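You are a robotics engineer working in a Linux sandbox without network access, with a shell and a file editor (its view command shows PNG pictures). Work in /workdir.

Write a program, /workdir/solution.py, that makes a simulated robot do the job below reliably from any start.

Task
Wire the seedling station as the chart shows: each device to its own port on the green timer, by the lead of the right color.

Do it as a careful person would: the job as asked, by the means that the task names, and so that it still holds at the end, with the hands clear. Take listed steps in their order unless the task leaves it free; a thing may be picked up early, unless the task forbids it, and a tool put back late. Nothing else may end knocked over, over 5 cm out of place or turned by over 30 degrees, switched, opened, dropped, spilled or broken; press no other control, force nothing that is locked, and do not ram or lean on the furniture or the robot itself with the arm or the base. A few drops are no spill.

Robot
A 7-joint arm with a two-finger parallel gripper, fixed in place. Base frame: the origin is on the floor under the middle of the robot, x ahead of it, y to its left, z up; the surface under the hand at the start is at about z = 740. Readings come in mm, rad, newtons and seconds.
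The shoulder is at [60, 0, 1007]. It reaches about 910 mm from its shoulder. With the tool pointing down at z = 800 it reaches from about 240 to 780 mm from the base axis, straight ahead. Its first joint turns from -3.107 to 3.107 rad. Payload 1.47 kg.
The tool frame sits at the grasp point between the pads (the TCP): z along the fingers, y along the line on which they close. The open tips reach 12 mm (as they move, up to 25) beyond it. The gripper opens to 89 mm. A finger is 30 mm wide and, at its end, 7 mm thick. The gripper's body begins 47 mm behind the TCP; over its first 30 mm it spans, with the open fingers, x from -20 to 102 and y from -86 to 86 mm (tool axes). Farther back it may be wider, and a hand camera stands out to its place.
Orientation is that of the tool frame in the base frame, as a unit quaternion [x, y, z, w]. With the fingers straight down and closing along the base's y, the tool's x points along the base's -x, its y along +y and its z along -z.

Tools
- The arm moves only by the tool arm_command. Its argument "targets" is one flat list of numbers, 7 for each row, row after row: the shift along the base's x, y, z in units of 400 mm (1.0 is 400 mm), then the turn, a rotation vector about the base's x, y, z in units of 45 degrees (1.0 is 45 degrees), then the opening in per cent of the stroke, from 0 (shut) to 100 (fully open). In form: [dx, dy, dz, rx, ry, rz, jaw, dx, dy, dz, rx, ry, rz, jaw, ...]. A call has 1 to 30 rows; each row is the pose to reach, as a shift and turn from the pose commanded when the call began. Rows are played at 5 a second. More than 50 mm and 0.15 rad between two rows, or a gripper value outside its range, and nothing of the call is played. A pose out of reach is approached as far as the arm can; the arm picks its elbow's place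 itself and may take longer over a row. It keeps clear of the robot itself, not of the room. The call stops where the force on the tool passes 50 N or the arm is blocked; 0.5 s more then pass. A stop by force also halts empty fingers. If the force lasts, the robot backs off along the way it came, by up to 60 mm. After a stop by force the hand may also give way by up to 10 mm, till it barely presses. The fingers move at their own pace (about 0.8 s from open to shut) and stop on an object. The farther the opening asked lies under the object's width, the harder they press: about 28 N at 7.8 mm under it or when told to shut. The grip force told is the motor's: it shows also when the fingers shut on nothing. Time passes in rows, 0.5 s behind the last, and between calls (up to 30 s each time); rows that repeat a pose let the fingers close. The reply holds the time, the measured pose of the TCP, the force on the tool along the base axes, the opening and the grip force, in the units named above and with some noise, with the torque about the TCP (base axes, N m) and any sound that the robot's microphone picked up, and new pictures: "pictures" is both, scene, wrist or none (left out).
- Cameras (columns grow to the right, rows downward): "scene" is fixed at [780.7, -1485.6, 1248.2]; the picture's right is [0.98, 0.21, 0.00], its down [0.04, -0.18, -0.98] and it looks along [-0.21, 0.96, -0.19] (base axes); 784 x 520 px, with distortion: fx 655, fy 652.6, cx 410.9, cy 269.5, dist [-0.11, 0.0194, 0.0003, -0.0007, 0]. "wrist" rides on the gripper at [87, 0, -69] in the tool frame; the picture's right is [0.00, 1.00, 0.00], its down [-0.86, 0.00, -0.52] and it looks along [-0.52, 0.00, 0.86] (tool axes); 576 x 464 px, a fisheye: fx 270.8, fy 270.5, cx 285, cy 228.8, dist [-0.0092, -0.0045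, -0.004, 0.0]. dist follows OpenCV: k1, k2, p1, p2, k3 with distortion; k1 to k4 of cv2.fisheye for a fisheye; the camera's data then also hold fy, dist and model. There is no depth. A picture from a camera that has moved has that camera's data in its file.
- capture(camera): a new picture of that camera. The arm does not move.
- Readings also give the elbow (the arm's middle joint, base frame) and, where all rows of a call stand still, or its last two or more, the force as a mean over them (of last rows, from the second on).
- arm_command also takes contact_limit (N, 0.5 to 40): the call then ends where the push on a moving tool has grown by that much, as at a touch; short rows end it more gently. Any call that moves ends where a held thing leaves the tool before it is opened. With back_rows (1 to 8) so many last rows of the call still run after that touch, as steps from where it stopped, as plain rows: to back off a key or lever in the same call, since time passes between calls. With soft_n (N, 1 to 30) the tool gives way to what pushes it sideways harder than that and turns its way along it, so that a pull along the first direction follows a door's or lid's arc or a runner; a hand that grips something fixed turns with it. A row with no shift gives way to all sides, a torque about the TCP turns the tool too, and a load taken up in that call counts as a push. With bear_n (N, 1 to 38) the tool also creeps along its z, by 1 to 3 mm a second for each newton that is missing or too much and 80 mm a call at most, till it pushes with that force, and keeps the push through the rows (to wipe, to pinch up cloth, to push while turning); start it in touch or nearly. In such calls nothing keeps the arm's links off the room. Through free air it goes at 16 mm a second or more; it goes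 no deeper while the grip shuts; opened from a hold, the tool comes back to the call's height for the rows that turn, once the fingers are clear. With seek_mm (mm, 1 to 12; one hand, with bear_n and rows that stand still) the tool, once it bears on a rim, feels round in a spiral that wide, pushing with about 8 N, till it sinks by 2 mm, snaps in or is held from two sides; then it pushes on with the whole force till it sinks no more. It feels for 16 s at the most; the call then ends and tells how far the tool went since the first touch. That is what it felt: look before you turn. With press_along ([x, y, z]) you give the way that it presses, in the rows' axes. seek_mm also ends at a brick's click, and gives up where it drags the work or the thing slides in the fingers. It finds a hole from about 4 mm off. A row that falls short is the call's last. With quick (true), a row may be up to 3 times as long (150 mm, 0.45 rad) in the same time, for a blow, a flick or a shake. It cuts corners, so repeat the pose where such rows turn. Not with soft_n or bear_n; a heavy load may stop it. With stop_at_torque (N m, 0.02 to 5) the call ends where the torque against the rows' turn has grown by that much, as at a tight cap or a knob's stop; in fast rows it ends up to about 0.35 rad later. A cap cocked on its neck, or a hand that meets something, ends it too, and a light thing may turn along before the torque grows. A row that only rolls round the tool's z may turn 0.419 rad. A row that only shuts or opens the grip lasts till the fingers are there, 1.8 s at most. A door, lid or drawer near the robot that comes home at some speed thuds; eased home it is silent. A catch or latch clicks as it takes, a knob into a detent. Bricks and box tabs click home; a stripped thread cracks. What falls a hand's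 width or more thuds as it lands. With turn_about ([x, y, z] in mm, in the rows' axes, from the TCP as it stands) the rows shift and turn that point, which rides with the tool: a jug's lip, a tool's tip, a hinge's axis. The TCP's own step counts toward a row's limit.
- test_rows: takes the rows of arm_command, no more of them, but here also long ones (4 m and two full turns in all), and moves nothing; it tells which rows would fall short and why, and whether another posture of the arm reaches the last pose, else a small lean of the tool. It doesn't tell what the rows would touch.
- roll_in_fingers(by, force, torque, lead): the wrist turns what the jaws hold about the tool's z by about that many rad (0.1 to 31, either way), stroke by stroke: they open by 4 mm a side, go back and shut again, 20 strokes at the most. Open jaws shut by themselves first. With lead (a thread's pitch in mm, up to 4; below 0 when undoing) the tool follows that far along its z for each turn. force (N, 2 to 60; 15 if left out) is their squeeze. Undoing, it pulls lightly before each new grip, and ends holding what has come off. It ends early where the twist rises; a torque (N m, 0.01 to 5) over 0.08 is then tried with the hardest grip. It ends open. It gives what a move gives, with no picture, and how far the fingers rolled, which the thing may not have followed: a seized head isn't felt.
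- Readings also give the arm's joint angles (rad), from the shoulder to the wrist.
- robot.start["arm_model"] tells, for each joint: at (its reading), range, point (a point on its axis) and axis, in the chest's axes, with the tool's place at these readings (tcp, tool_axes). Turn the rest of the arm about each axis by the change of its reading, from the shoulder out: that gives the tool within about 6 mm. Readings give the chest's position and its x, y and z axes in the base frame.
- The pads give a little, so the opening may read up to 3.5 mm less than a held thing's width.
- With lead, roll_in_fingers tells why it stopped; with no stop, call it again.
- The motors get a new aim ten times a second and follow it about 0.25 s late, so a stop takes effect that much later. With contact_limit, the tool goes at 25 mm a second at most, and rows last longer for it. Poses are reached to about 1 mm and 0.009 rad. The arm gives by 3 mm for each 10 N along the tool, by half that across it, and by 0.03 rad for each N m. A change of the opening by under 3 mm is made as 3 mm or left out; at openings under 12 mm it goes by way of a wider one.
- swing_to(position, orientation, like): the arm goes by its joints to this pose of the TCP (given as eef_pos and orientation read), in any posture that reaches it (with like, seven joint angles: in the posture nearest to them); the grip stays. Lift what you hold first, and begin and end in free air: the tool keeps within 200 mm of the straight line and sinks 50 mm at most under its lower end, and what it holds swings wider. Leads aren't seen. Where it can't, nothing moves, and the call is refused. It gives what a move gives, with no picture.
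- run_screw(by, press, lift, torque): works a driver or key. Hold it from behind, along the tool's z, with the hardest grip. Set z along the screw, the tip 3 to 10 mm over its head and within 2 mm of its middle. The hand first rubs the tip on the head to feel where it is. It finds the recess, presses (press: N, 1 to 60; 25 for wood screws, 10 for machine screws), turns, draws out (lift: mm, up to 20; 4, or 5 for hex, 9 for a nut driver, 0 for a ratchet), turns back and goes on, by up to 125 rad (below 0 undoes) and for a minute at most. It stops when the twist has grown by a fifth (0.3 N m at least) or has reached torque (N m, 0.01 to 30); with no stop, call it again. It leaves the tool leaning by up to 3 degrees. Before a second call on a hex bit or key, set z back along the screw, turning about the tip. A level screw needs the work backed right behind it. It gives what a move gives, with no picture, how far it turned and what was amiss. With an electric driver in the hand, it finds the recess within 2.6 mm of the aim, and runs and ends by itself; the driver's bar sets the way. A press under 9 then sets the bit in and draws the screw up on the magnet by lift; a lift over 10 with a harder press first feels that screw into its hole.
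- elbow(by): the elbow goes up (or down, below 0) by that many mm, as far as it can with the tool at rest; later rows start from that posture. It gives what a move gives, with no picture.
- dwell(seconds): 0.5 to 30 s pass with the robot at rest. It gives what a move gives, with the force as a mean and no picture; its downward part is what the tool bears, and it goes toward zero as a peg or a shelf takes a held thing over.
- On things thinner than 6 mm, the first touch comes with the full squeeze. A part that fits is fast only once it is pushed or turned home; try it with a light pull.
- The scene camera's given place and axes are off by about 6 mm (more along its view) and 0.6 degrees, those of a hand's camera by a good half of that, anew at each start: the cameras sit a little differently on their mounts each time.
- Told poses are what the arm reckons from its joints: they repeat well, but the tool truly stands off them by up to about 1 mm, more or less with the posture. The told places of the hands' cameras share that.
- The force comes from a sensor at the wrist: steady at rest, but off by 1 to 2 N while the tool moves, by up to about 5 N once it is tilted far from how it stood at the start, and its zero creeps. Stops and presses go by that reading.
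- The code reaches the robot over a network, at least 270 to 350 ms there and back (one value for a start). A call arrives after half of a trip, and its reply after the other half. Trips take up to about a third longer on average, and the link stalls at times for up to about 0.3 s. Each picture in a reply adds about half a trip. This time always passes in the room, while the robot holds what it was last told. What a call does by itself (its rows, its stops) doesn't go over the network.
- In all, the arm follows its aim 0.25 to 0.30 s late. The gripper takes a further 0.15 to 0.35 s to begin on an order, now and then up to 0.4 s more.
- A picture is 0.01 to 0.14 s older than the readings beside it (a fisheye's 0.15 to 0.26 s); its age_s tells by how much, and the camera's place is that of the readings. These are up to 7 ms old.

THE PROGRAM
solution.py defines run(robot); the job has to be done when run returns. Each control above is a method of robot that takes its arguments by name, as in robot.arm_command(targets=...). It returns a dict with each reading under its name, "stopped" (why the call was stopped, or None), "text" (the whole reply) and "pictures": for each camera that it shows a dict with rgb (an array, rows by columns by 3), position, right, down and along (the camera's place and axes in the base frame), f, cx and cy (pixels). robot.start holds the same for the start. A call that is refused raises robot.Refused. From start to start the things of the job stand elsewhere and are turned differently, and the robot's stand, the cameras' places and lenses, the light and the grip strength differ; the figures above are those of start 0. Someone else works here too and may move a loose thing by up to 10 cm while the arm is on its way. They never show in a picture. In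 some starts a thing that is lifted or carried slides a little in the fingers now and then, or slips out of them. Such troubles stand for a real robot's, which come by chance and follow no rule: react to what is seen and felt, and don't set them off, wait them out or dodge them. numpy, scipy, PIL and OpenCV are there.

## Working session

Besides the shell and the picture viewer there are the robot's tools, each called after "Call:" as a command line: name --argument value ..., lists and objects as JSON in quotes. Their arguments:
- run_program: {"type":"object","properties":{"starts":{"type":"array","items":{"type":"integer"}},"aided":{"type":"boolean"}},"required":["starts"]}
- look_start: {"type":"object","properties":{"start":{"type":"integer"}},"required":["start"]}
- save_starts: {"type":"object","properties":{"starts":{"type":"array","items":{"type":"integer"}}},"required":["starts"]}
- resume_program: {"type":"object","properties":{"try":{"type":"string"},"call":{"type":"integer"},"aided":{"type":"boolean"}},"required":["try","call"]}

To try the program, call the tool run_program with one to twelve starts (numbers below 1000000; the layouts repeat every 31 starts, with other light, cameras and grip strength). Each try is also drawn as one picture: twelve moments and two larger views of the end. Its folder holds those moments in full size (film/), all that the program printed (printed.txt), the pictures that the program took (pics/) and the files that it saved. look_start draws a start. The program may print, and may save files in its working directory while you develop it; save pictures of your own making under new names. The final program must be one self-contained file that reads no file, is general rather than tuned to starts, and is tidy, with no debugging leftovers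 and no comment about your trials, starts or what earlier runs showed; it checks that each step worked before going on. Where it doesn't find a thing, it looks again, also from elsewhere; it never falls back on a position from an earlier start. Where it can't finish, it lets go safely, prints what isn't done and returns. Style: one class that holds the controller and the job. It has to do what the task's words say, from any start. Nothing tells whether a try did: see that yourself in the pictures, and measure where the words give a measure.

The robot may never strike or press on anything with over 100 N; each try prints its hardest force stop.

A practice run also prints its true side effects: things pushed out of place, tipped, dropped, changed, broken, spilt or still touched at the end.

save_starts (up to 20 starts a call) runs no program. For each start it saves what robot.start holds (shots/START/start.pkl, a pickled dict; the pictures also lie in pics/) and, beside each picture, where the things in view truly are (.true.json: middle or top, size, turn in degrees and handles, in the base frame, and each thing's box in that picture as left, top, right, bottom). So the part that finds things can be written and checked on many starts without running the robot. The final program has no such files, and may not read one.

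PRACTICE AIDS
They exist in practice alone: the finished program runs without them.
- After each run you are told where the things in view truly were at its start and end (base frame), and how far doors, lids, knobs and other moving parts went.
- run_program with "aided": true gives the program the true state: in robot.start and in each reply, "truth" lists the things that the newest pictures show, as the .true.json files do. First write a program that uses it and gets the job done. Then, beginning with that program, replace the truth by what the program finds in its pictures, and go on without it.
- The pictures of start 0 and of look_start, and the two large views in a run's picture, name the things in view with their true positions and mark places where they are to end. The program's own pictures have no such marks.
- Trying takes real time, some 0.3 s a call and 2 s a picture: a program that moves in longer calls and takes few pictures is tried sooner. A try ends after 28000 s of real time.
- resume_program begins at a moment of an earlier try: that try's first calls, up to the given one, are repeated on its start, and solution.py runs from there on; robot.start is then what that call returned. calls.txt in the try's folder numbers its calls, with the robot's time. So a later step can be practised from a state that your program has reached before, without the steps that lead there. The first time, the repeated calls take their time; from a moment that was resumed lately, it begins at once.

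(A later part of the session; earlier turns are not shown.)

```bash
cd /workdir && ls && wc -l parts/*.py && cat parts/00_head.py parts/10_motion.py parts/20_camera.py
```

```text
__pycache__
br.sh
build.sh
cal0.py
cs.py
dev.py
devsol.py
geo.py
job.py
mont.py
parts
pics
proto.py
runs
sheet.py
shots
show.py
solution.py
st0.pkl
st0.py
start0
sv.py
tg.py
tp.py
v
wire.py
   80 parts/00_head.py
  243 parts/10_motion.py
   55 parts/20_camera.py
  130 parts/30_station.py
  174 parts/40_leads.py
  166 parts/50_grips.py
  117 parts/60_handling.py
   27 parts/70_job.py
    3 parts/99_tail.py
  995 total
"""Wires the seedling station: four leads, each from a timer port to its device.

Places are given in the station's frame, in mm: u into the front faces, v to
the left along them, h above the table, from the foot of the timer's front.
A hand pose is (u, v, h, yaw, tilt, roll) of the point that holds a plug's axis.
Yaw is where a held plug points, tilt leans the finger tips that way, and roll
leans them to the left of it (degrees).
"""
from contextlib import suppress
from functools import lru_cache
from itertools import product
from types import SimpleNamespace

import cv2
import numpy as np
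from scipy import ndimage
from scipy.optimize import least_squares, minimize
from scipy.sparse.csgraph import dijkstra
from scipy.spatial.distance import cdist
from scipy.spatial.transform import Rotation


class SeedlingWiring:
    # The station: its sockets from left to right, and the wiring on its chart.
    SOCKETS = {"heat mat": 236.5, "grow lamp": 157.5, "timer FAN": 78.0, "timer LAMP": 26.0,
               "timer PROBE": -26.0, "timer HEAT": -78.0, "soil probe": -157.5, "fan": -236.5}
    CHART = {"red": ("timer HEAT", "heat mat"), "yellow": ("timer LAMP", "grow lamp"),
             "blue": ("timer PROBE", "soil probe"), "white": ("timer FAN", "fan")}
    SOCKET_HEIGHT = 40.0
    TABLE_Z = 740.0
    BENCH = (-195.0, 300.0, -580.0, 590.0)
    # Solids as (u0, u1, v0, v1, h0, h1).
    CHART_ZONE = (175, 400, -480, 150, 0, 270)
    SOLIDS = np.array([
        (0, 80, -108, 108, 0, 115),       # timer
        (0, 60, 204, 269, 0, 76),         # heat mat controller
        (0, 80, 125, 190, 0, 76),         # lamp base
        (0, 80, -190, -125, 0, 76),       # probe box
        (0, 80, -269, -204, 0, 76),       # fan base
        (33, 70, -291, -182, 100, 162),   # fan ring
        (33, 70, -278, -195, 76, 186),
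        (102, 184, -197, -115, 0, 72),    # pot
        (50, 150, -163, -151, 72, 135),   # probe wire
        (48, 110, 150, 165, 76, 190),     # lamp arm
        (100, 330, 150, 165, 160, 340),
        (185, 380, 165, 308, 0, 62),      # seed tray
        (26, 54, 269, 290, 0, 7),         # screw tabs
        (26, 54, -290, -269, 0, 7),
    ], float)

    # A lead. Its plug's body, sleeve and first bit of cord as (back, front, half width, heights).
    CORD_RADIUS = 2.0
    PLUG_WIDTH = 16.0
    PLUG_SHAPE = ((-15, 15, 8, (0, 4, 8, 12, 16)), (-26, -15, 4, (6, 10)), (-36, -26, 2, (7,)))

    # The robot.
    SHOULDER = np.array([60.0, 0.0, 1007.0])
    GRIP_DEPTH = 20.5    # from the TCP to a held plug's axis
    TIP_DEPTH = 25.0     # from the TCP to the tips, at small openings
    STROKE = 89.0
    TILT = 10.0
    SETBACK = 6.0        # from a plug's middle back to where it is held
    HOVER = 60.0         # how far from a grip the hand takes its last look
    DRAG_HEIGHT = 30.0
    LANE = -120.0        # u of the free lane in front of the station

    def __init__(self, robot):
        self.robot = robot
        self.reply = robot.start
        self.station = np.zeros(3)       # x, y and yaw in the base frame
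        self.mount = np.zeros(6)         # correction of the wrist camera's turn and place
        self.jaw = self.STROKE
        self.follow_arm()
        self.seated = {}                 # socket: colour of the plug in it
        self.cords = {colour: np.zeros((0, 2)) for colour in self.CHART}    # points where a lead showed
        self.plugs = {colour: [] for colour in self.CHART}                  # its loose plugs
        self.last_seen = {}              # colour: where its loose end was last
        self.failures = []               # places where a grip has failed
        self.snags = dict.fromkeys(self.CHART, 0)

    # ------------------------------------------------------------------ frames

    @staticmethod
    def heading(yaw):
        return np.array([np.cos(np.radians(yaw)), np.sin(np.radians(yaw))])

    @staticmethod
    def direction(way):
        return np.degrees(np.arctan2(way[..., 1], way[..., 0]))

    @staticmethod
    def wrap(angle):
        return (angle + 180.0) % 360.0 - 180.0

    @staticmethod
    def tool_turn(pose):
        return Rotation.from_euler("ZXY", [pose[3], pose[5], 180.0 - pose[4]], degrees=True)

    @staticmethod
    def shifted(pose, du=0.0, dv=0.0, dh=0.0):
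        return pose + np.array([du, dv, dh, 0, 0, 0])

    def backed(self, pose, distance):
        """The pose, drawn back along the fingers."""
        return self.shifted(pose, *self.tool_turn(pose).apply([0, 0, -distance]))

    def station_frame(self, station=None):
        x, y, yaw = self.station if station is None else station
        return np.array([x, y, self.TABLE_Z]), Rotation.from_euler("z", yaw, degrees=True)

    def to_base(self, pose):
        """The TCP's place and turn in the base frame for a hand pose."""
        origin, frame = self.station_frame()
        turn = frame * self.tool_turn(pose)
        return origin + frame.apply(pose[:3]) - turn.apply([0, 0, self.GRIP_DEPTH]), turn

    def to_pose(self, place, turn):
        origin, frame = self.station_frame()
        yaw, roll, pitch = (frame.inv() * turn).as_euler("ZXY", degrees=True)
        near = self.aim_yaw - self.station[2]
        point = frame.inv().apply(place + turn.apply([0, 0, self.GRIP_DEPTH]) - origin)
        return np.r_[point, near + self.wrap(yaw - near), self.wrap(180.0 - pitch), roll]

    def aim(self):
        return self.to_pose(self.aim_place, self.aim_turn)

    def measured(self):
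        return self.to_pose(np.array(self.reply["eef_pos"]),
                            Rotation.from_quat(self.reply["orientation"]))

    def follow_arm(self):
        """Takes the measured pose as the aim, with the whole turns that the last joint has made."""
        self.aim_place = np.array(self.reply["eef_pos"], float)
        self.aim_turn = Rotation.from_quat(self.reply["orientation"])
        yaw = self.aim_turn.as_euler("ZXY", degrees=True)[0]
        near = self.direction(self.aim_place - self.SHOULDER) + 180 - np.degrees(self.reply["joint angles"][6])
        self.aim_yaw = near + self.wrap(yaw - near)

    def force(self):
        force = self.reply.get("mean force", self.reply["force"])
        return self.station_frame()[1].inv().apply(force)

    def shoulder(self):
        (x, y), (cos, sin) = self.SHOULDER[:2] - self.station[:2], self.heading(self.station[2])
        return np.array([cos * x + sin * y, cos * y - sin * x, self.SHOULDER[2] - self.TABLE_Z])

    def bearing(self, point):
        """The direction in which a point lies from the shoulder."""
        return self.direction(np.asarray(point[:2]) - self.shoulder()[:2])

    def wound(self, pose, slack=9.0):
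        """The pose with the whole turns of yaw that the last joint allows, nearest to the present.

        The joint's stops lie where the hand points straight away from the shoulder;
        the elbow makes up for a little slack beyond them.
        """
        bearing, now = self.bearing(pose), self.aim()[3]
        offset = self.wrap(pose[3] - bearing)
        yaws = [bearing + turn for turn in (offset, offset + 360) if -slack <= turn <= 360 + slack]
        return np.r_[pose[:3], min(yaws, key=lambda yaw: abs(yaw - now)), pose[4:]]

    def stretch(self, pose):
        """The distance from the shoulder to the wrist."""
        along = self.tool_turn(pose).apply([0, 0, 1])
        span = pose[:3] - (247 + self.GRIP_DEPTH) * along - self.shoulder()
        axial = span @ along
        return np.hypot(np.linalg.norm(span - axial * along) - 76, axial)

    def in_reach(self, pose, slack=0.0):
        return 155 - slack < self.stretch(pose) < 630 + slack

    def pulled_in(self, pose):
        """The pose, brought toward the shoulder or away from it till the arm reaches it."""
        pose = np.array(pose, float)
        outward = self.heading(self.bearing(pose))
        for _ in range(100):
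            if self.in_reach(pose):
                break
            pose[:2] += outward * (5 if self.stretch(pose) < 400 else -5)
        return pose

    # ------------------------------------------------------------------ room for the hand

    def hand_solids(self, jaw):
        """The hand's body and fingers as boxes in the tool frame, at an opening in mm."""
        half = jaw / 2
        tip = self.TIP_DEPTH - 13 * max(0.0, (jaw - 20) / 69) ** 2
        body = [(-38, 38, -52, 52, -160, -70), (-46, 46, -46, 46, -250, -160),
                (30, 103, -20, 20, -110, -47), (-66, -38, -22, 22, -140, -92)]
        fingers = [(-16, 16, *sorted((side * half, side * (half + reach))), top, bottom)
                   for side in (-1, 1)
                   for reach, top, bottom in ((7, tip - 20, tip), (14, tip - 48, tip - 16),
                                              (26, tip - 75, tip - 42), (45, -100, tip - 62))]
        return np.array(body, float), np.array(fingers, float)

    @lru_cache(maxsize=None)
    def hand_points(self, jaw):
        """Points on the hand's surface, from the grip point, in the tool's axes."""
        points = []
        for box in np.vstack(self.hand_solids(jaw)).reshape(-1, 3, 2):
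            ticks = [np.linspace(low, high, 2 + int((high - low) // 28)) for low, high in box]
            block = self.grid(*ticks).reshape(-1, 3)
            points.append(block[((block == box[:, 0]) | (block == box[:, 1])).any(1)])
        return np.vstack(points) - [0, 0, self.GRIP_DEPTH]

    def solids(self):
        """The station's solids and the plugs that are in it."""
        plugs = [(-42, 0, self.SOCKETS[name] - 9, self.SOCKETS[name] + 9, 31, 49) for name in self.seated]
        return np.vstack([self.SOLIDS, *plugs])

    @staticmethod
    def distance_to(boxes, points):
        squares = 0.0
        for axis in range(3):
            x = points[:, axis, None]
            squares += np.maximum(np.maximum(boxes[:, 2 * axis] - x, x - boxes[:, 2 * axis + 1]), 0) ** 2
        return np.sqrt(squares.min(1))

    def clearance(self, pose, jaw):
        """How far the hand stays from the station and its chart."""
        points = self.hand_points(round(jaw)) @ self.tool_turn(pose).as_matrix().T + pose[:3]
        return self.distance_to(np.vstack([self.solids(), self.CHART_ZONE]), points).min()

    def room_along(self, poses, jaw):
        """The least clearance on a way; below 0 if a part of it is out of reach."""
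        room = np.inf
        for start, goal in zip(poses, poses[1:]):
            change = goal - start
            count = 2 + int(max(np.linalg.norm(change[:3]) / 15, np.linalg.norm(change[3:]) / 8))
            for pose in np.linspace(start, goal, count)[1:]:
                room = min(room, self.clearance(pose, jaw) if self.in_reach(pose, 6) else -1)
                if room <= 0:
                    return room
        return room

    # ------------------------------------------------------------------ motion

    def move(self, *poses, jaw=None, step=45.0, rest=0, picture=False, **options):
        """Goes through the poses in straight lines; tells whether it got to the last."""
        self.jaw = self.jaw if jaw is None else jaw
        path, last = [], self.aim()
        for pose in poses:
            change = pose - last
            turn = np.radians(abs(change[3:]).sum())
            count = int(np.ceil(max((np.linalg.norm(change[:3]) + 25 * turn) / step, turn / 0.135)))
            path += [last + change * (i + 1) / count for i in range(count)]
            last = pose
        path += [last] * max(rest, 2 * picture, not path)
        for first in range(0, len(path), 30):
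            if picture and first + 30 >= len(path):
                options["pictures"] = "wrist"
            if not self.play(path[first:first + 30], **options):
                return False
        return True

    def play(self, path, pressing=False, **options):
        """Sends one call. The next one starts from the measured pose, unless a push is kept up."""
        goals = [self.to_base(pose) for pose in path]
        rows = [np.r_[(place - self.aim_place) / 400,
                      (turn * self.aim_turn.inv()).as_rotvec() / (np.pi / 4),
                      np.clip(100 * self.jaw / self.STROKE, 0, 100)] for place, turn in goals]
        self.reply = self.robot.arm_command(targets=np.ravel(rows).tolist(), **options)
        arrived = not self.reply["stopped"] and "out of reach" not in self.reply["text"]
        self.follow_arm()
        if arrived and pressing:
            self.aim_place, self.aim_turn = goals[-1]
        return arrived

    def routes(self, start, goal, heights, by_lane):
        """Ways from pose to pose that go up, over or along the lane, and down; the shorter first."""
        for height in heights:
            up, over = (self.pulled_in(self.backed(p, max(0.0, height - p[2]))) for p in (start, goal))
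            if not by_lane:
                yield [up, over, goal]
            for wide in (0, 40, 80):
                out, back = (self.pulled_in(self.shifted(p, dv=np.sign(p[1]) * wide * (p[0] > -30)))
                             for p in (up, over))
                leave, enter = (np.r_[min(p[0], self.LANE), p[1], height, p[3:5], 0] for p in (out, back))
                lane = [self.pulled_in(pose) for pose in np.linspace(leave, enter, 5)]
                yield [up, out, *lane, back, over, goal]

    def route(self, goal, heights, by_lane=False):
        """The first way to a pose on which the hand is free, else the one with the most room."""
        start, best = self.aim(), (-np.inf, None)
        jaw = max(self.jaw, self.reply["opening"])
        enough = max(2.0, min(15.0, self.clearance(start, jaw), self.clearance(goal, jaw)) - 3)
        for way in self.routes(start, goal, heights, by_lane):
            room = self.room_along([start, *way], jaw)
            if room >= enough:
                return way
            best = max(best, (room, way), key=lambda option: option[0])
        return best[1]

    def travel(self, goal, jaw=None, **options):
        """Takes the empty hand to a pose. It narrows before it goes, and opens when it is there."""
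        jaw = self.jaw if jaw is None else jaw
        self.jaw = min(self.jaw, jaw)
        goal = self.wound(np.array(goal, float))
        change = goal - self.aim()
        near = np.hypot(*change[:2]) < 70 and abs(change[3]) < 60
        way = self.route(goal, (50, 110, 170, 230)[not near:])
        if jaw > self.jaw:
            return self.move(*way) and self.move(jaw=jaw, **options)
        return self.move(*way, **options)

    def raise_elbow(self):
        """Undoes the elbow's sideways drift, which else takes the first joint to its stop."""
        if abs(self.reply["joint angles"][2]) > 0.7:
            self.reply = self.robot.elbow(by=200)
            self.follow_arm()
        if abs(self.reply["joint angles"][2]) > 1.3:
            pose = self.aim()
            offset = np.clip(pose[3] - self.bearing(pose), 30, 330)
            pose = self.pulled_in([self.LANE, pose[1], 280, 0, 0, 0])
            pose[3] = self.bearing(pose) + offset
            self.move(*self.route(pose, (110, 170)))
            like = [np.radians(self.direction(self.aim_place - self.SHOULDER)), 0, 0, 2, 0, 1,
                    np.radians(180 - offset)]
            with suppress(self.robot.Refused):
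                self.reply = self.robot.swing_to(position=self.reply["eef_pos"], like=list(map(float, like)),
                                                 orientation=self.reply["orientation"])
                self.follow_arm()

    # ------------------------------------------------------------------ camera

    def view(self, shot=None, station=None, mount=None):
        """A wrist picture with its corrected camera, in the station's frame."""
        shot = self.reply["pictures"]["wrist"] if shot is None else shot
        mount = self.mount if mount is None else mount
        origin, frame = self.station_frame(station)
        told = np.array([shot["right"], shot["down"], shot["along"]], float)
        axes = Rotation.from_rotvec(mount[:3]).as_matrix() @ told @ frame.as_matrix()
        eye = frame.inv().apply(shot["position"] + mount[3:] @ told - origin)
        return SimpleNamespace(shot=shot, rgb=shot["rgb"], axes=axes, eye=eye)

    def look(self, pose=None, **options):
        """The view from a pose, or from as near to it as the arm got."""
        if pose is None or not self.travel(pose, picture=True, **options):
            self.move(picture=True)
        if "wrist" not in self.reply.get("pictures", {}):
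            return self.view(self.robot.capture(camera="wrist")["pictures"]["wrist"])
        return self.view()

    @staticmethod
    def lens(shot, angle):
        return angle * np.polyval([*shot["dist"][3::-1], 1.0], angle * angle)

    def project(self, view, points):
        shot = view.shot
        x, y, z = np.moveaxis((points - view.eye) @ view.axes.T, -1, 0)
        radius = np.hypot(x, y) + 1e-9
        scale = self.lens(shot, np.minimum(np.arctan2(radius, z), 1.4)) / radius
        return np.stack([shot["cx"] + shot["f"] * scale * x, shot["cy"] + shot["fy"] * scale * y], -1)

    def rays(self, view, pixels):
        shot = view.shot
        x, y = (pixels[..., 0] - shot["cx"]) / shot["f"], (pixels[..., 1] - shot["cy"]) / shot["fy"]
        radius = np.hypot(x, y) + 1e-9
        angle = radius
        for _ in range(4):
            angle = angle * radius / self.lens(shot, np.minimum(angle, 1.4))
        side = np.sin(angle) / radius
        return np.stack([side * x, side * y, np.cos(angle)], -1) @ view.axes

    def sample(self, view, image, points):
        """An image's values where a grid of points shows in it."""
        pixels = self.project(view, points).astype(np.float32)
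        return cv2.remap(image, pixels[..., 0], pixels[..., 1], cv2.INTER_LINEAR)

    @staticmethod
    def grid(us, vs, hs):
        return np.stack(np.meshgrid(us, vs, hs, indexing="ij"), -1).astype(float)

    @staticmethod
    def above(value, level, width):
        """A soft threshold."""
        return 0.5 + 0.5 * np.tanh((value - level) / (2 * width))
```

```bash
cd /workdir && cat parts/30_station.py parts/40_leads.py
```

```text
    # ------------------------------------------------------------------ the station

    def guess_station(self, shot):
        """Fits the colours of the row of boxes to a picture: (score, [x, y, yaw])."""
        view = self.view(shot, station=np.zeros(3))
        image = cv2.GaussianBlur(view.rgb.astype(np.float32), (0, 0), 1.0) + 6
        r, g, b = np.log(image).transpose(2, 0, 1)
        light, above = image.mean(2), self.above
        wood = above(r - b, 0.35, 0.08) * above(r - g, 0.05, 0.04) * above(light, 45, 8)
        green = above(g - r, 0.18, 0.05) * above(g - b, 0.1, 0.05)
        blue = above(b - r, 0.45, 0.1) * above(b - g, 0.1, 0.05)
        white = above(0.4, abs(r - b), 0.06) * above(0.18, abs(r - g), 0.04) * above(light, 85, 10)
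        dark = above(65, light, 8) * above(light, 10, 2) * (1 - green) * (1 - blue)
        across = np.linspace(-100, 100, 9)
        parts = [(green, 3.0, self.grid([6, 40, 74], across, [114])),
                 (green, 1.0, self.grid([0], across, [8, 40])),
                 (blue, 1.5, self.grid([6, 40, 74], [-183, -157, -131], [75])),
                 (white, 1.5, self.grid([6, 35, 74], [183, 157, 131], [75])),
                 (dark, 1.0, self.grid([6, 30, 54], [210, 236, 262], [75])),
                 (dark, 0.5, self.grid([5, 25], [-210, -236, -262], [75])),
                 (wood, 2.0, self.grid([-12, -80], np.linspace(-260, 260, 12), [0]))]

        def scores(guesses):
            x, y, yaw = guesses.T[:, :, None]
            cos, sin = np.cos(np.radians(yaw)), np.sin(np.radians(yaw))
            total = 0.0
            for mask, weight, points in parts:
                u, v, h = points.reshape(-1, 3).T
                placed = np.stack([x + cos * u - sin * v, y + sin * u + cos * v, 0 * x + h], -1)
                total = total + weight * self.sample(view, mask, placed).mean(1)
            return total

        rays = self.rays(view, 6.0 * np.argwhere(green[::6, ::6] > 0.6)[:, ::-1])
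        rays = rays[rays[:, 2] < -0.1]
        seeds = (view.eye + rays * (114 - view.eye[2]) / rays[:, 2:])[:, :2]
        seeds = 25 * np.unique(np.round(seeds[np.hypot(*seeds.T) < 900] / 25), axis=0)
        if not len(seeds):
            return 0.0, np.zeros(3)
        guesses = np.array([[*(seed - 40 * self.heading(yaw)), yaw] for seed in seeds
                            for yaw in self.direction(seed) + np.arange(-50, 51, 6)])
        steps = self.grid(*[np.arange(-2, 3)] * 3).reshape(-1, 3) * [1, 1, 0.23]
        results = []
        for guess in guesses[np.argsort(-scores(guesses))[:5]]:
            for size in (12, 6, 3, 1.5):
                near = scores(guess + size * steps)
                guess = guess + size * steps[near.argmax()]
            results.append((near.max(), guess))
        return max(results, key=lambda result: result[0])

    def find_sockets(self, view, names, span):
        """The pixels of those sockets that show as rings within span mm of their places."""
        pitch, size = 0.4, 15
        y, x = np.mgrid[-size:size + 1, -size:size + 1] * pitch
        radius = np.hypot(x, y)
        disc = radius < 6
        shapes = [disc, x, y] + [np.exp(-0.5 * ((radius - r) / 0.6) ** 2) for r in np.arange(0, 6.1, 0.75)]
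        basis = np.linalg.qr(np.array([(shape * disc).ravel() for shape in shapes]).T)[0]
        kernels = basis.T.reshape(-1, *disc.shape).astype(np.float32)
        grey = view.rgb.astype(np.float32).mean(2)
        ticks = np.arange(-span - 6, span + 6.1, pitch)
        found = {}
        for name in names:
            points = self.grid([0], self.SOCKETS[name] + ticks, self.SOCKET_HEIGHT + ticks)[0]
            patch = self.sample(view, grey, points)
            patch -= patch.mean()
            energy = [cv2.filter2D(patch, -1, kernel) ** 2 for kernel in kernels]
            total = cv2.filter2D(patch * patch, -1, disc.astype(np.float32)) - sum(energy[:3])
            roundness = (sum(energy[3:]) / (total + 2.0 * disc.sum()))[size:-size, size:-size]
            peak = np.array(np.unravel_index(roundness.argmax(), roundness.shape))
            if roundness.max() > 0.7 and peak.min() > 0 and peak.max() < len(roundness) - 1:
                near = roundness[peak[0] - 1:peak[0] + 2, peak[1] - 1:peak[1] + 2]
                shift = [(a - c) / (2 * (a - 2 * b + c)) for a, b, c in (near[:, 1], near[1])]
                point = points[tuple(peak + size)] + np.r_[0, shift] * pitch
                found[name] = self.project(view, point)
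        return found

    def socket_place(self, name):
        return np.array([0.0, self.SOCKETS[name], self.SOCKET_HEIGHT])

    def fit_station(self, sightings):
        """Fits the station's place and the camera's mount to (shot, sockets) pairs.

        Returns how many sockets then lie where they were seen.
        """
        guess = self.station.copy()

        def misses(x):
            return np.vstack([
                self.project(self.view(shot, x[:3], x[3:]), np.array([*map(self.socket_place, found)]))
                - np.array([*found.values()]) for shot, found in sightings if found])

        def residuals(x):
            return np.r_[misses(x).ravel() / 0.5, (x[:3] - guess) / [30, 30, 5], x[3:6] / 0.005, x[6:] / [3, 3, 6]]

        x = np.r_[self.station, self.mount]
        for loss in ("soft_l1", "cauchy"):
            x = least_squares(residuals, x, loss=loss, f_scale=2.0, x_scale="jac").x
        self.station, self.mount = x[:3], x[3:]
        return int((np.linalg.norm(misses(x), axis=1) < 1.5).sum())

    def find_station(self):
        """Finds the station by its colours, then measures it by its sockets."""
        score, guess = self.guess_station(self.robot.start["pictures"]["wrist"])
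        for bearing in (20, -25, 60, -60):
            if score > 6.0:
                break
            pose = np.r_[self.SHOULDER[:2] + 330 * self.heading(bearing), 340, bearing + 15, 0, 0]
            self.move(self.wound(pose))
            score, guess = self.guess_station(self.look().shot)
        if score <= 6.0:
            return False
        self.station = guess
        for _ in range(3):
            side = 1 if self.aim()[3] - self.bearing(self.aim()) > 180 else -1
            overview = self.look(self.pulled_in([-100, side * 60, 170, -side * 10, 5, 0]))
            score, guess = self.guess_station(overview.shot)
            if score > 6.0:
                self.station = guess
            sightings = []
            for v, h, yaw, span in ((30, 95, -15, 14), (170, 80, -5, 6), (-40, 85, -35, 5), (-170, 80, 20, 5)):
                view = self.look(self.pulled_in([-90, side * v, h, side * yaw, self.TILT, 0]))
                sightings.append((view.shot, self.find_sockets(view, self.SOCKETS, span)))
                if len(sightings[0][1]) < 3:
                    break
                matched = self.fit_station(sightings)
            else:
                if matched >= 12:
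                    return True
        return False

    # ------------------------------------------------------------------ seeing the leads

    @staticmethod
    def behind(eye, points, boxes):
        """Which points are hidden from the eye by one of the boxes."""
        way = (points - eye)[..., None, :] + 1e-9
        low, high = (boxes[:, 0::2] - eye) / way, (boxes[:, 1::2] - eye) / way
        enter, leave = np.minimum(low, high).max(-1), np.maximum(low, high).min(-1)
        return ((enter < leave) & (leave > 0) & (enter < 1)).any(-1)

    def in_sight(self, view, points):
        """Which points show well in the picture that was just taken."""
        pose = self.measured()
        turn = self.tool_turn(pose).as_matrix()
        eye, local = ((p - pose[:3]) @ turn + [0, 0, self.GRIP_DEPTH] for p in (view.eye, points))
        fingers = self.hand_solids(self.reply["opening"])[1]
        pixels, way = self.project(view, points), points - view.eye
        distance = np.linalg.norm(way, axis=-1)
        return ((pixels > 2).all(-1) & (pixels < np.array(view.rgb.shape[1::-1]) - 3).all(-1)
                & (way @ view.axes[2] > 0.48 * distance) & (distance < np.minimum(480, -2.2 * way[..., 2]))
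                & ~self.behind(eye, local, fingers)
                & ~self.behind(view.eye, points, self.solids()))

    def map_table(self, view):
        """The table from above, a pixel to the mm: what is seen, and where each lead's colour is."""
        u0, u1, v0, v1 = self.BENCH
        points = self.grid(np.arange(u0, u1), np.arange(v0, v1), [self.CORD_RADIUS])[:, :, 0]
        seen = cv2.resize(self.in_sight(view, points[1::3, 1::3]).astype(np.uint8),
                          points.shape[1::-1], interpolation=cv2.INTER_NEAREST) > 0
        rgb = cv2.GaussianBlur(self.sample(view, view.rgb, points).astype(np.float32), (0, 0), 0.7)
        r, g, b = np.log(rgb + 8).transpose(2, 0, 1)
        tones = np.dstack([r - g, g - b, g - 4.0])
        tones[~seen] = np.median(tones[seen], axis=0) if seen.any() else 0
        wood = cv2.medianBlur(np.clip(128.5 + 80 * tones[::3, ::3], 0, 255).astype(np.uint8), 25)
        wood = (cv2.resize(wood.astype(np.float32), seen.shape[::-1]) - 128) / 80
        redder, yellower, lighter = (tones - wood).transpose(2, 0, 1)
        bluer, above = -redder - yellower, self.above
        chart = (points[..., 0] > self.CHART_ZONE[0]) & (points[..., 1] < self.CHART_ZONE[3])
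        colours = {"red": above(redder, 0.33, 0.05),
                   "blue": above(bluer, 0.6, 0.08) * above(-lighter - redder, 0.25, 0.05) * above(b - r, -0.2, 0.05),
                   "yellow": above(yellower, 0.26, 0.035) * above(lighter, -0.45, 0.05),
                   "white": (above(bluer, 0.24, 0.035) * above(lighter - yellower, 0.25, 0.06)
                             * above(lighter + redder, -0.2, 0.05) * ~chart)}
        colours = {name: mask * seen for name, mask in colours.items()}
        return SimpleNamespace(eye=view.eye, seen=seen, points=points[..., :2], rgb=rgb, colours=colours,
                               taken=np.max([*colours.values()], axis=0))

    def outline(self, eye, plug, points):
        """How far points of the table's map lie outside a plug (u, v, yaw) as the eye sees it."""
        along = self.heading(plug[2])
        axes = np.array([along, [-along[1], along[0]]])
        local, local_eye = (points - plug[:2]) @ axes.T, axes @ (eye[:2] - plug[:2])
        distance = np.inf
        for back, front, half, heights in self.PLUG_SHAPE:
            for height in heights:
                share = (height - self.CORD_RADIUS) / (eye[2] - self.CORD_RADIUS)
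                x, y = np.moveaxis(local + share * (local_eye - local), -1, 0)
                distance = np.minimum(distance, np.maximum(np.maximum(back - x, x - front), abs(y) - half))
        return distance

    def on_map(self, layer, points):
        """A layer of the table's map at some points."""
        cells = np.moveaxis(points - self.BENCH[::2], -1, 0)
        return ndimage.map_coordinates(layer, cells, order=1, output=float)

    def tail(self, table, colour, plug):
        """How surely a cord leaves the back of a plug: 0 for none, 0.5 where that is hidden."""
        along = self.heading(plug[2])
        back, side = np.meshgrid(np.arange(20.0, 46, 2), np.linspace(-1, 1, 9))
        points = plug[:2] - back[..., None] * along + (side * (back - 12) / 5)[..., None] * [-along[1], along[0]]
        points = points + (points - table.eye[:2]) * 4 / table.eye[2]
        hidden = 1 - self.on_map(table.seen, points)
        return (self.on_map(table.colours[colour], points) + 0.5 * hidden).max(0).mean()

    def fit_plug(self, table, colour, cell):
        """Fits a plug's outline to the colour round a cell of the map."""
        window = tuple(slice(max(0, i - 42), i + 43, 2) for i in cell)
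        mask, seen, points = table.colours[colour][window], table.seen[window], table.points[window]
        middle = table.points[tuple(cell)]
        middle = middle + (table.eye[:2] - middle) * 6 / table.eye[2]

        def match(plug):
            distance = self.outline(table.eye, plug, points) - np.clip(plug[3], -0.5, 2.5)
            inside, near = self.above(-distance, 0, 0.4), self.above(-distance, -6, 0.5)
            common = (inside * mask).sum()
            return common / ((inside * (0.5 + 0.5 * seen)).sum() + (near * mask).sum() - common)

        def merit(plug):
            return match(plug) + 0.3 * self.tail(table, colour, plug)

        starts = [np.r_[middle + shift * self.heading(yaw), yaw, 1.0]
                  for yaw in range(0, 360, 15) for shift in (-5, 0, 5)]
        starts.sort(key=merit, reverse=True)
        other_way = next(start for start in starts if abs(self.wrap(start[2] - starts[0][2])) > 120)
        steps = np.vstack([np.zeros(4), np.diag([2, 2, 7, 0.7])])
        fits = [minimize(lambda plug: -match(plug), start, method="Nelder-Mead",
                         options={"initial_simplex": start + steps, "xatol": 0.2, "fatol": 0.002}).x
                for start in (starts[0], other_way)]
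        second, best = sorted(fits, key=merit)
        return SimpleNamespace(place=best[:3], match=match(best), sure=merit(best) - merit(second),
                               tail=self.tail(table, colour, best), fresh=True)

    def find_plugs(self, table, colour):
        """The loose plugs of a colour, the best match first."""
        fill = cv2.GaussianBlur(table.colours[colour].astype(np.float32), (0, 0), 6)
        cells = np.argwhere((fill > 0.5) & (fill == ndimage.maximum_filter(fill, 17)))
        cells = sorted(cells, key=lambda cell: -fill[tuple(cell)])[:6]
        plugs = [self.fit_plug(table, colour, cell) for cell in cells]
        return self.distinct(plug for plug in plugs if plug.match > 0.58 and plug.tail > 0.35)

    @staticmethod
    def distinct(plugs):
        kept = []
        for plug in sorted(plugs, key=lambda plug: -plug.match):
            if all(np.hypot(*(plug.place - other.place)[:2]) > 17 for other in kept):
                kept.append(plug)
        return kept

    def find_cord(self, table, colour):
        """Straight bits of a lead's cord, as (u, v, yaw)."""
        points = table.points[table.colours[colour] > 0.6]
        bits = []
        for seed in points[np.unique(points // 14, axis=0, return_index=True)[1]]:
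            near = points[np.linalg.norm(points - seed, axis=1) < 16]
            if len(near) > 50:
                spread, axes = np.linalg.eigh(np.cov(near.T))
                if spread[0] < 9 and spread[1] > 55:
                    bits.append(np.r_[near.mean(0), self.direction(axes[:, 1])])
        return np.reshape(bits, (-1, 3))

    def survey(self, pose, colours, jaw):
        """Maps the table from a pose, and brings what is known of the leads up to date."""
        table = self.map_table(self.look(pose, jaw=jaw))
        for colour, mask in table.colours.items():
            cells, counts = np.unique(table.points[mask > 0.6] // 7, axis=0, return_counts=True)
            old = self.cords[colour]
            self.cords[colour] = np.vstack([old[self.on_map(table.seen, old) < 0.5], 7 * cells[counts > 8] + 3.5])
        for colour in colours:
            found, kept = self.find_plugs(table, colour), []
            for plug in self.plugs[colour]:
                around = plug.place[:2] + 18 * self.grid([-1, 0, 1], [-1, 0, 1], [0]).reshape(-1, 3)[:, :2]
                if self.on_map(table.seen, around).min() < 0.5:
                    kept.append(SimpleNamespace(**{**vars(plug), "fresh": False}))
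            self.plugs[colour] = self.distinct(found + kept)[:self.loose_ends(colour)]
            if self.plugs[colour]:
                self.last_seen[colour] = self.plugs[colour][0].place[:2]
        return table

    def loose_ends(self, colour):
        return 2 - list(self.seated.values()).count(colour)

    def tails(self, colour):
        """Where a lead's cord leaves its seated plugs."""
        return [np.array([-42.0, self.SOCKETS[name]]) for name in self.seated if self.seated[name] == colour]

    def along_cord(self, colour, starts, ends):
        """The lengths of cord from some points of a lead to others; gaps count threefold."""
        nodes = np.vstack([starts, ends, self.cords[colour]])
        steps = cdist(nodes, nodes) + 1e-6
        lengths = dijkstra(np.where(steps < 16, steps, 3 * steps - 32), indices=range(len(starts)))
        return lengths[:, len(starts):len(starts) + len(ends)]

    def hidden_plug(self, colour):
        """A guess at a plug that doesn't show: just beyond the far end of its cord."""
        points = self.cords[colour]
        points = points[(cdist(points, points) < 25).sum(1) > 3]
        if len(points) < 10:
            return None
        starts = [plug.place[:2] for plug in self.plugs[colour]] + self.tails(colour)
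        lengths = self.along_cord(colour, starts or [points[points[:, 0].argmin()]], points)
        end = points[lengths.min(0).argmax()]
        yaw = self.direction(end - points[np.linalg.norm(points - end, axis=1) < 45].mean(0))
        return SimpleNamespace(place=np.r_[end + 25 * self.heading(yaw), yaw], match=0.0, sure=0.0, fresh=False)
```

```bash
cd /workdir && cat parts/50_grips.py parts/60_handling.py
```

```text
    # ------------------------------------------------------------------ choosing a grip

    def tip_height(self, pose, jaw):
        """The grip point's height when, turned as in a pose, the finger tips touch the table."""
        slope = abs(self.tool_turn(pose).as_matrix()[2])
        return slope @ [15, jaw / 2 + 7, self.TIP_DEPTH - self.GRIP_DEPTH]

    def grip_pose(self, point, turn, jaw, lift):
        """The pose of a grip with the tips that far off the table, and the hand's room on the way to it."""
        pose = np.r_[point, 0, turn]
        pose[2] = self.tip_height(pose, jaw) + lift
        way = (pose, self.backed(pose, self.HOVER / 2), self.backed(pose, self.HOVER))
        room = np.inf if all(map(self.in_reach, way[::2])) else 0.0
        for step in way:
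            room = room and min(room, self.clearance(step, jaw))
        return pose, room

    def direct_pose(self, place, jaw):
        """The best way to hold a plug (u, v, yaw) for plugging it in, as (cost, pose), or None."""
        point = place[:2] - self.SETBACK * self.heading(place[2])
        for tilt in (self.TILT, 15.0, 20.0):
            pose, room = self.grip_pose(point, (place[2], tilt, 0), jaw, 1.2)
            if room > 5:
                return (tilt - self.TILT) / 10 + 10 / room, pose
        return None

    def clutter(self, table, point, yaw, jaw, place, is_plug):
        """How much lies where the fingers land and shut (sq. mm), but for the plug or cord that is meant."""
        along = self.heading(yaw)
        local = self.grid(np.arange(-16, 17), np.arange(-jaw / 2 - 8, jaw / 2 + 8.5), [0])[:, :, 0, :2]
        points = point + local @ [along, [-along[1], along[0]]]
        if is_plug:
            other = self.outline(table.eye, place, points) > 4
        else:
            other = abs((points - point) @ self.heading(place[2] + 90)) > 8
        return (self.on_map(table.taken, points[other]) > 0.6).sum()

    def effort(self, pose):
        """The cost of going to a grip, and of the failures there."""
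        change = self.backed(self.wound(pose), self.HOVER) - self.aim()
        way = np.hypot(*change[:2]) + 0.5 * abs(change[3:]).sum()
        failures = sum(np.hypot(*(pose[:2] - place)) < 25 for place in self.failures)
        return min(way / 20, 1.2 + way / 600) + 2.5 * failures

    def direct_grips(self, table, plug):
        """Grips from which a plug can go straight into a socket."""
        for jaw in (32.0, 25.0):
            found = plug.match > 0.68 and self.direct_pose(plug.place, jaw)
            if found and self.clutter(table, found[1][:2], plug.place[2], jaw, plug.place, True) < 12:
                cost = found[0] + (32 - jaw) / 14 + 3 * (1 - plug.match) + self.effort(found[1])
                yield SimpleNamespace(kind="direct", plug=plug, pose=found[1], jaw=jaw, cost=cost, leash=0.0)
                return

    def leaning_grips(self, table, plug):
        """Grips on a plug near the station that serve only to move it."""
        for skew, back in product((0, -30, 30), (0, 180)):
            yaw, jaw = plug.place[2] + skew + back, 28.0 + abs(skew) / 2
            if plug.match < 0.62 or self.clutter(table, plug.place[:2], yaw, jaw, plug.place, True) >= 12:
                continue
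            for tilt, roll in product((0, -15, 15), (0, -12, 12) if skew else (0, -12, 12, -22, 22)):
                pose, room = self.grip_pose(plug.place[:2], (yaw, tilt, roll), jaw, 0.8)
                if room > 4:
                    cost = 4.5 + abs(skew) / 30 + abs(tilt) / 30 + abs(roll) / 12 + 12 / room + self.effort(pose)
                    yield SimpleNamespace(kind="plug", plug=plug, pose=pose, jaw=jaw, cost=cost, leash=0.0)

    def cord_grips(self, table, colour, plugs, thorough):
        """Grips on a cord, by which one of its plugs can be drawn into the open."""
        bits = self.find_cord(table, colour)
        if not len(bits) or not plugs:
            return
        leashes = self.along_cord(colour, [plug.place[:2] for plug in plugs], bits[:, :2])
        for bit, index, leash in zip(bits, leashes.argmin(0), leashes.min(0)):
            aloft = any(np.hypot(*(bit[:2] - tail)) < 70 for tail in self.tails(colour))
            if leash < 50 or aloft:
                continue
            for skew, lean in product((0, -35, 35), (0, 10, 20)):
                jaw = 22.0 + abs(skew) / 2.5
                clutter = self.clutter(table, bit[:2], bit[2] + skew, jaw, bit, False)
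                options = []
                for back, tilt in product((0, 180), {lean, -lean}) if clutter < 12 or thorough else ():
                    pose, room = self.grip_pose(bit[:2], (bit[2] + skew + back, tilt, 0), jaw, 0.0)
                    if room > 6:
                        cost = (4 + abs(leash - 70) / 60 + abs(skew) / 30 + lean / 10 + 12 / room
                                + min(clutter / 30, 4) + self.effort(pose))
                        options.append(SimpleNamespace(kind="cord", plug=plugs[index], pose=pose, jaw=jaw,
                                                       cost=cost, leash=leash))
                yield from options
                if options:
                    break

    @staticmethod
    def cornered(plug):
        """Whether a plug lies close by the station or behind it."""
        return plug.place[0] > -45 and abs(plug.place[1]) < 325

    def would_hook(self, colour, colours):
        """Whether a lead touches one that lies nearer to the station, and could draw that against it."""
        own = self.cords[colour]
        others = [self.cords[other] for other in colours if other != colour and len(self.cords[other]) > 15]
        return len(own) and any(np.median(abs(other[:, 1])) < np.median(abs(own[:, 1]))
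                                and (cdist(own, other) < 15).sum() > 1 for other in others)

    def choose_grip(self, table, colours, thorough):
        """The best grip on one of these leads, or None."""
        best = None
        for colour in colours:
            plugs = list(self.plugs[colour])
            guess = len(plugs) < self.loose_ends(colour) and self.hidden_plug(colour)
            if guess and (thorough or (self.cornered(guess) and guess.place[0] > 30)):
                plugs.append(guess)
            grips = [grip for plug in plugs for grip in self.direct_grips(table, plug)]
            needy = [plug for plug in plugs if not any(grip.plug is plug for grip in grips)]
            if not grips or any(map(self.cornered, needy)):
                grips += [grip for plug in needy for grip in self.leaning_grips(table, plug)]
                grips += self.cord_grips(table, colour, plugs, thorough)
            hooking = self.would_hook(colour, colours)
            for grip in grips:
                # The other plug is better drawn out of a corner now, while its cord lies in the open.
                left_behind = any(plug is not grip.plug and self.cornered(plug) for plug in plugs)
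                grip.cost += 7 * (left_behind and not self.cornered(grip.plug)) + 14 * hooking
                grip.colour = colour
                if best is None or grip.cost < best.cost:
                    best = grip
        return best

    def drag_goal(self, colour, plug, leash):
        """Where to take what is held, so that a plug (u, v, yaw) on that much cord comes to lie in the open."""
        start = self.aim()
        goals = self.grid(np.arange(-175, 130, 25), np.arange(-550, 551, 25), [0]).reshape(-1, 3)[:, :2]
        lengths = np.linalg.norm(goals - start[:2], axis=1)
        keep = (lengths > 30) & (lengths < 330)
        for tail in self.tails(colour):
            keep &= np.linalg.norm(goals - tail, axis=1) < max(np.hypot(*(start[:2] - tail)) + 40, 240 - leash)
        goals, lengths = goals[keep], lengths[keep]

        # The plug trails behind the hand, at the length of the cord between them.
        places, rubs = np.tile(plug[:2], (len(goals), 1)), np.zeros(len(goals))
        leash = min(leash, 1.2 * np.hypot(*(plug[:2] - start[:2])))
        for share in np.linspace(0, 1, 21):
            trail = places - (start[:2] + share * (goals - start[:2])) + 1e-6
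            places = places - trail * np.maximum(0, 1 - leash / np.linalg.norm(trail, axis=1))[:, None]
            rubs += np.maximum(0, 20 - self.distance_to(self.SOLIDS, np.c_[places, np.full(len(places), 5)]))
        yaws = self.direction(places - goals) if leash else np.full(len(goals), plug[2])
        others = np.vstack([(1e4, 0), *(self.cords[other] for other in self.CHART if other != colour)])
        own = np.vstack([(1e4, 0), self.cords[colour]])
        costs = (lengths / 200 + rubs / 60 + np.maximum(0, 45 - cdist(places, others).min(1)) / 10
                 + np.maximum(0, 35 - cdist(places, own).min(1)) / 25
                 + np.maximum(0, 55 - np.linalg.norm(places - plug[:2], axis=1)) / 10
                 + np.maximum(0, self.BENCH[0] + 55 - places[:, 0]) / 8
                 + np.maximum(0, abs(places[:, 1]) - 520) / 8)

        best = (np.inf, None)
        lifted = self.backed(start, max(0.0, self.DRAG_HEIGHT - start[2]))
        errors = np.array([(0, 0, 0), (25, 0, 20), (25, 0, -20), (0, 25, 0), (0, -25, 0)])
        for i in np.argsort(costs):
            if costs[i] >= best[0]:
                break
            goal = np.r_[goals[i], lifted[2], start[3:5], 0]
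            goal[3] = np.clip(goal[3], self.bearing(goal), self.bearing(goal) + 360)
            misses = sum(not self.direct_pose(place, 32.0) for place in np.r_[places[i], yaws[i]] + errors)
            cost = costs[i] + 1.2 * misses
            way = [lifted, np.r_[(lifted[:2] + goal[:2]) / 2, lifted[2:]], goal, self.shifted(goal, dh=8 - goal[2])]
            if cost < best[0] and self.room_along(way, 32.0) > min(6, self.clearance(lifted, 32.0) - 1):
                best = (cost, way[:3])
        return best[1]

    # ------------------------------------------------------------------ handling

    def holds(self, kind):
        low, high = {"direct": (14.0, 17.5), "plug": (9.0, 26.0), "cord": (0.6, 10.0)}[kind]
        return low < self.reply["opening"] < high

    def lookouts(self, colour):
        """Poses from which the table is searched, the nearest to a lead's last place first."""
        hint = self.last_seen.get(colour, [0, 5 * self.SOCKETS[self.CHART[colour][0]]])
        spots = [(0, 420, 190), (0, -420, 190), (-60, 180, 170), (-60, -180, 170), (110, 450, 210), (110, -450, 210)]
        spots.sort(key=lambda spot: np.hypot(*np.subtract(spot[:2], hint)) + 3 * max(spot[0], 0))
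        for u, v, h in spots:
            bearing, now = self.bearing((u, v)), self.aim()
            side = 1 if now[3] - self.bearing(now) < 180 else -1
            yield self.pulled_in([u, v, h, bearing + side * (20 if side * v < 0 or abs(v) < 300 else 8), 0, 0])

    def find_grip(self, colours):
        """Looks for the leads, then again from just above the best grip on one; None if there is none."""
        self.plugs = {colour: [] for colour in self.CHART}
        for thorough in (False, True):
            for lookout in self.lookouts(colours[0]):
                self.raise_elbow()
                grip = self.choose_grip(self.survey(lookout, colours, self.STROKE), colours, thorough)
                for _ in range(6):
                    if not grip:
                        break
                    table = self.survey(self.backed(grip.pose, self.HOVER), colours, grip.jaw)
                    grip = self.choose_grip(table, colours, thorough)
                    if grip and self.is_ready(grip):
                        return grip
        return None

    def is_ready(self, grip):
        """Whether the hand stands right above a grip that it has just seen well."""
        change = self.backed(self.wound(grip.pose, slack=14), self.HOVER) - self.aim()
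        seen = grip.kind == "cord" or (grip.plug.fresh and (grip.plug.sure > 0.08 or grip.kind == "plug"))
        return seen and np.hypot(*change[:2]) < 20 and abs(change[3:]).sum() < 25

    def take(self, grip):
        """Lowers the fingers round a plug or a cord and shuts them; tells whether they hold it."""
        pose = self.wound(grip.pose, slack=14)
        if not self.move(self.backed(pose, self.HOVER - 10), self.backed(pose, 26), jaw=grip.jaw, rest=1):
            return False
        low = self.shifted(pose, dh=-3) if grip.kind == "cord" else pose
        if not self.move(self.backed(pose, 6), low, step=4, contact_limit=3.5):
            if self.measured()[2] > pose[2] + 2.5:
                return False
            self.move(self.shifted(self.aim(), dh=0.8))
        self.move(jaw=0, rest=3)
        return self.holds(grip.kind)

    def let_go(self, jaw=30.0):
        """Opens the fingers and draws them clear."""
        if self.jaw < jaw:
            self.move(jaw=jaw, rest=2)
        self.move(self.pulled_in(self.backed(self.aim(), self.HOVER)))

    def set_down(self):
        """Lowers what the fingers hold onto the table, right below, and lets go."""
        pose = self.aim()
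        pose[2] = self.tip_height(pose, 30.0) + 1.5
        if self.reply["opening"] > 0.6 and self.room_along([self.aim(), pose], 30.0) > 2:
            self.move(pose, step=8, contact_limit=3.5)
        self.let_go()

    def draw_out(self, colour, plug, leash):
        """Moves a lead by what is held of it, so that its plug (u, v, yaw) can be taken."""
        way = self.drag_goal(colour, plug, leash)
        moved = bool(way) and self.move(*way, step=15, contact_limit=8)
        self.last_seen[colour] = self.aim()[:2]
        self.set_down()
        return moved

    def push_home(self, home):
        """Pushes the held plug straight in till it clicks; tells whether it did."""
        zero = self.force()
        self.move(self.shifted(home, du=-14), self.shifted(home, du=-3), step=3, contact_limit=3.5)
        clicked = "snap" in self.reply["text"]
        self.move(rest=2)
        for _ in range(20):
            force, now = self.force() - zero, self.measured()
            if clicked or -force[0] > 38 or now[0] > home[0] + 5:
                break
            step = np.r_[2.5, 0.35 * force[1], 0.6 + 0.35 * force[2], 0.8 * (home - now)[3:]]
            arrived = self.move(self.aim() + step, rest=2, pressing=True)
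            clicked = "snap" in self.reply["text"]
            if not arrived:
                break
        self.move(np.r_[self.measured()[:3], home[3:]], step=8, rest=2)
        return clicked

    def plug_in(self, colour):
        """Carries the held plug to the nearer of its free sockets and plugs it in."""
        held = self.measured()
        free = [name for name in self.CHART[colour] if name not in self.seated]
        name = min(free, key=lambda name: abs(self.SOCKETS[name] - held[1]))
        height = self.SOCKET_HEIGHT + held[2] - self.PLUG_WIDTH / 2
        home = self.wound(np.array([-15 - self.SETBACK, self.SOCKETS[name], height, 0, held[4], 0]))
        front = self.shifted(home, du=-26)
        heights = (70, 110, 170)[self.snags[colour] % 3:]
        if self.move(*self.route(front, heights, by_lane=True), step=25, contact_limit=10):
            self.move(front, rest=3, picture=True)
            self.view()
            if self.holds("direct") and self.push_home(home):
                self.seated[name] = colour
                self.let_go(28.0)
                return True
            self.move(self.shifted(self.aim(), du=-35), step=5, contact_limit=30)
        elif self.holds("plug"):
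            self.snags[colour] += 1
        self.last_seen[colour] = self.aim()[:2]
        if self.holds("plug"):
            self.draw_out(colour, self.aim()[[0, 1, 3]], 0.0)
        else:
            self.let_go()
        return False
```

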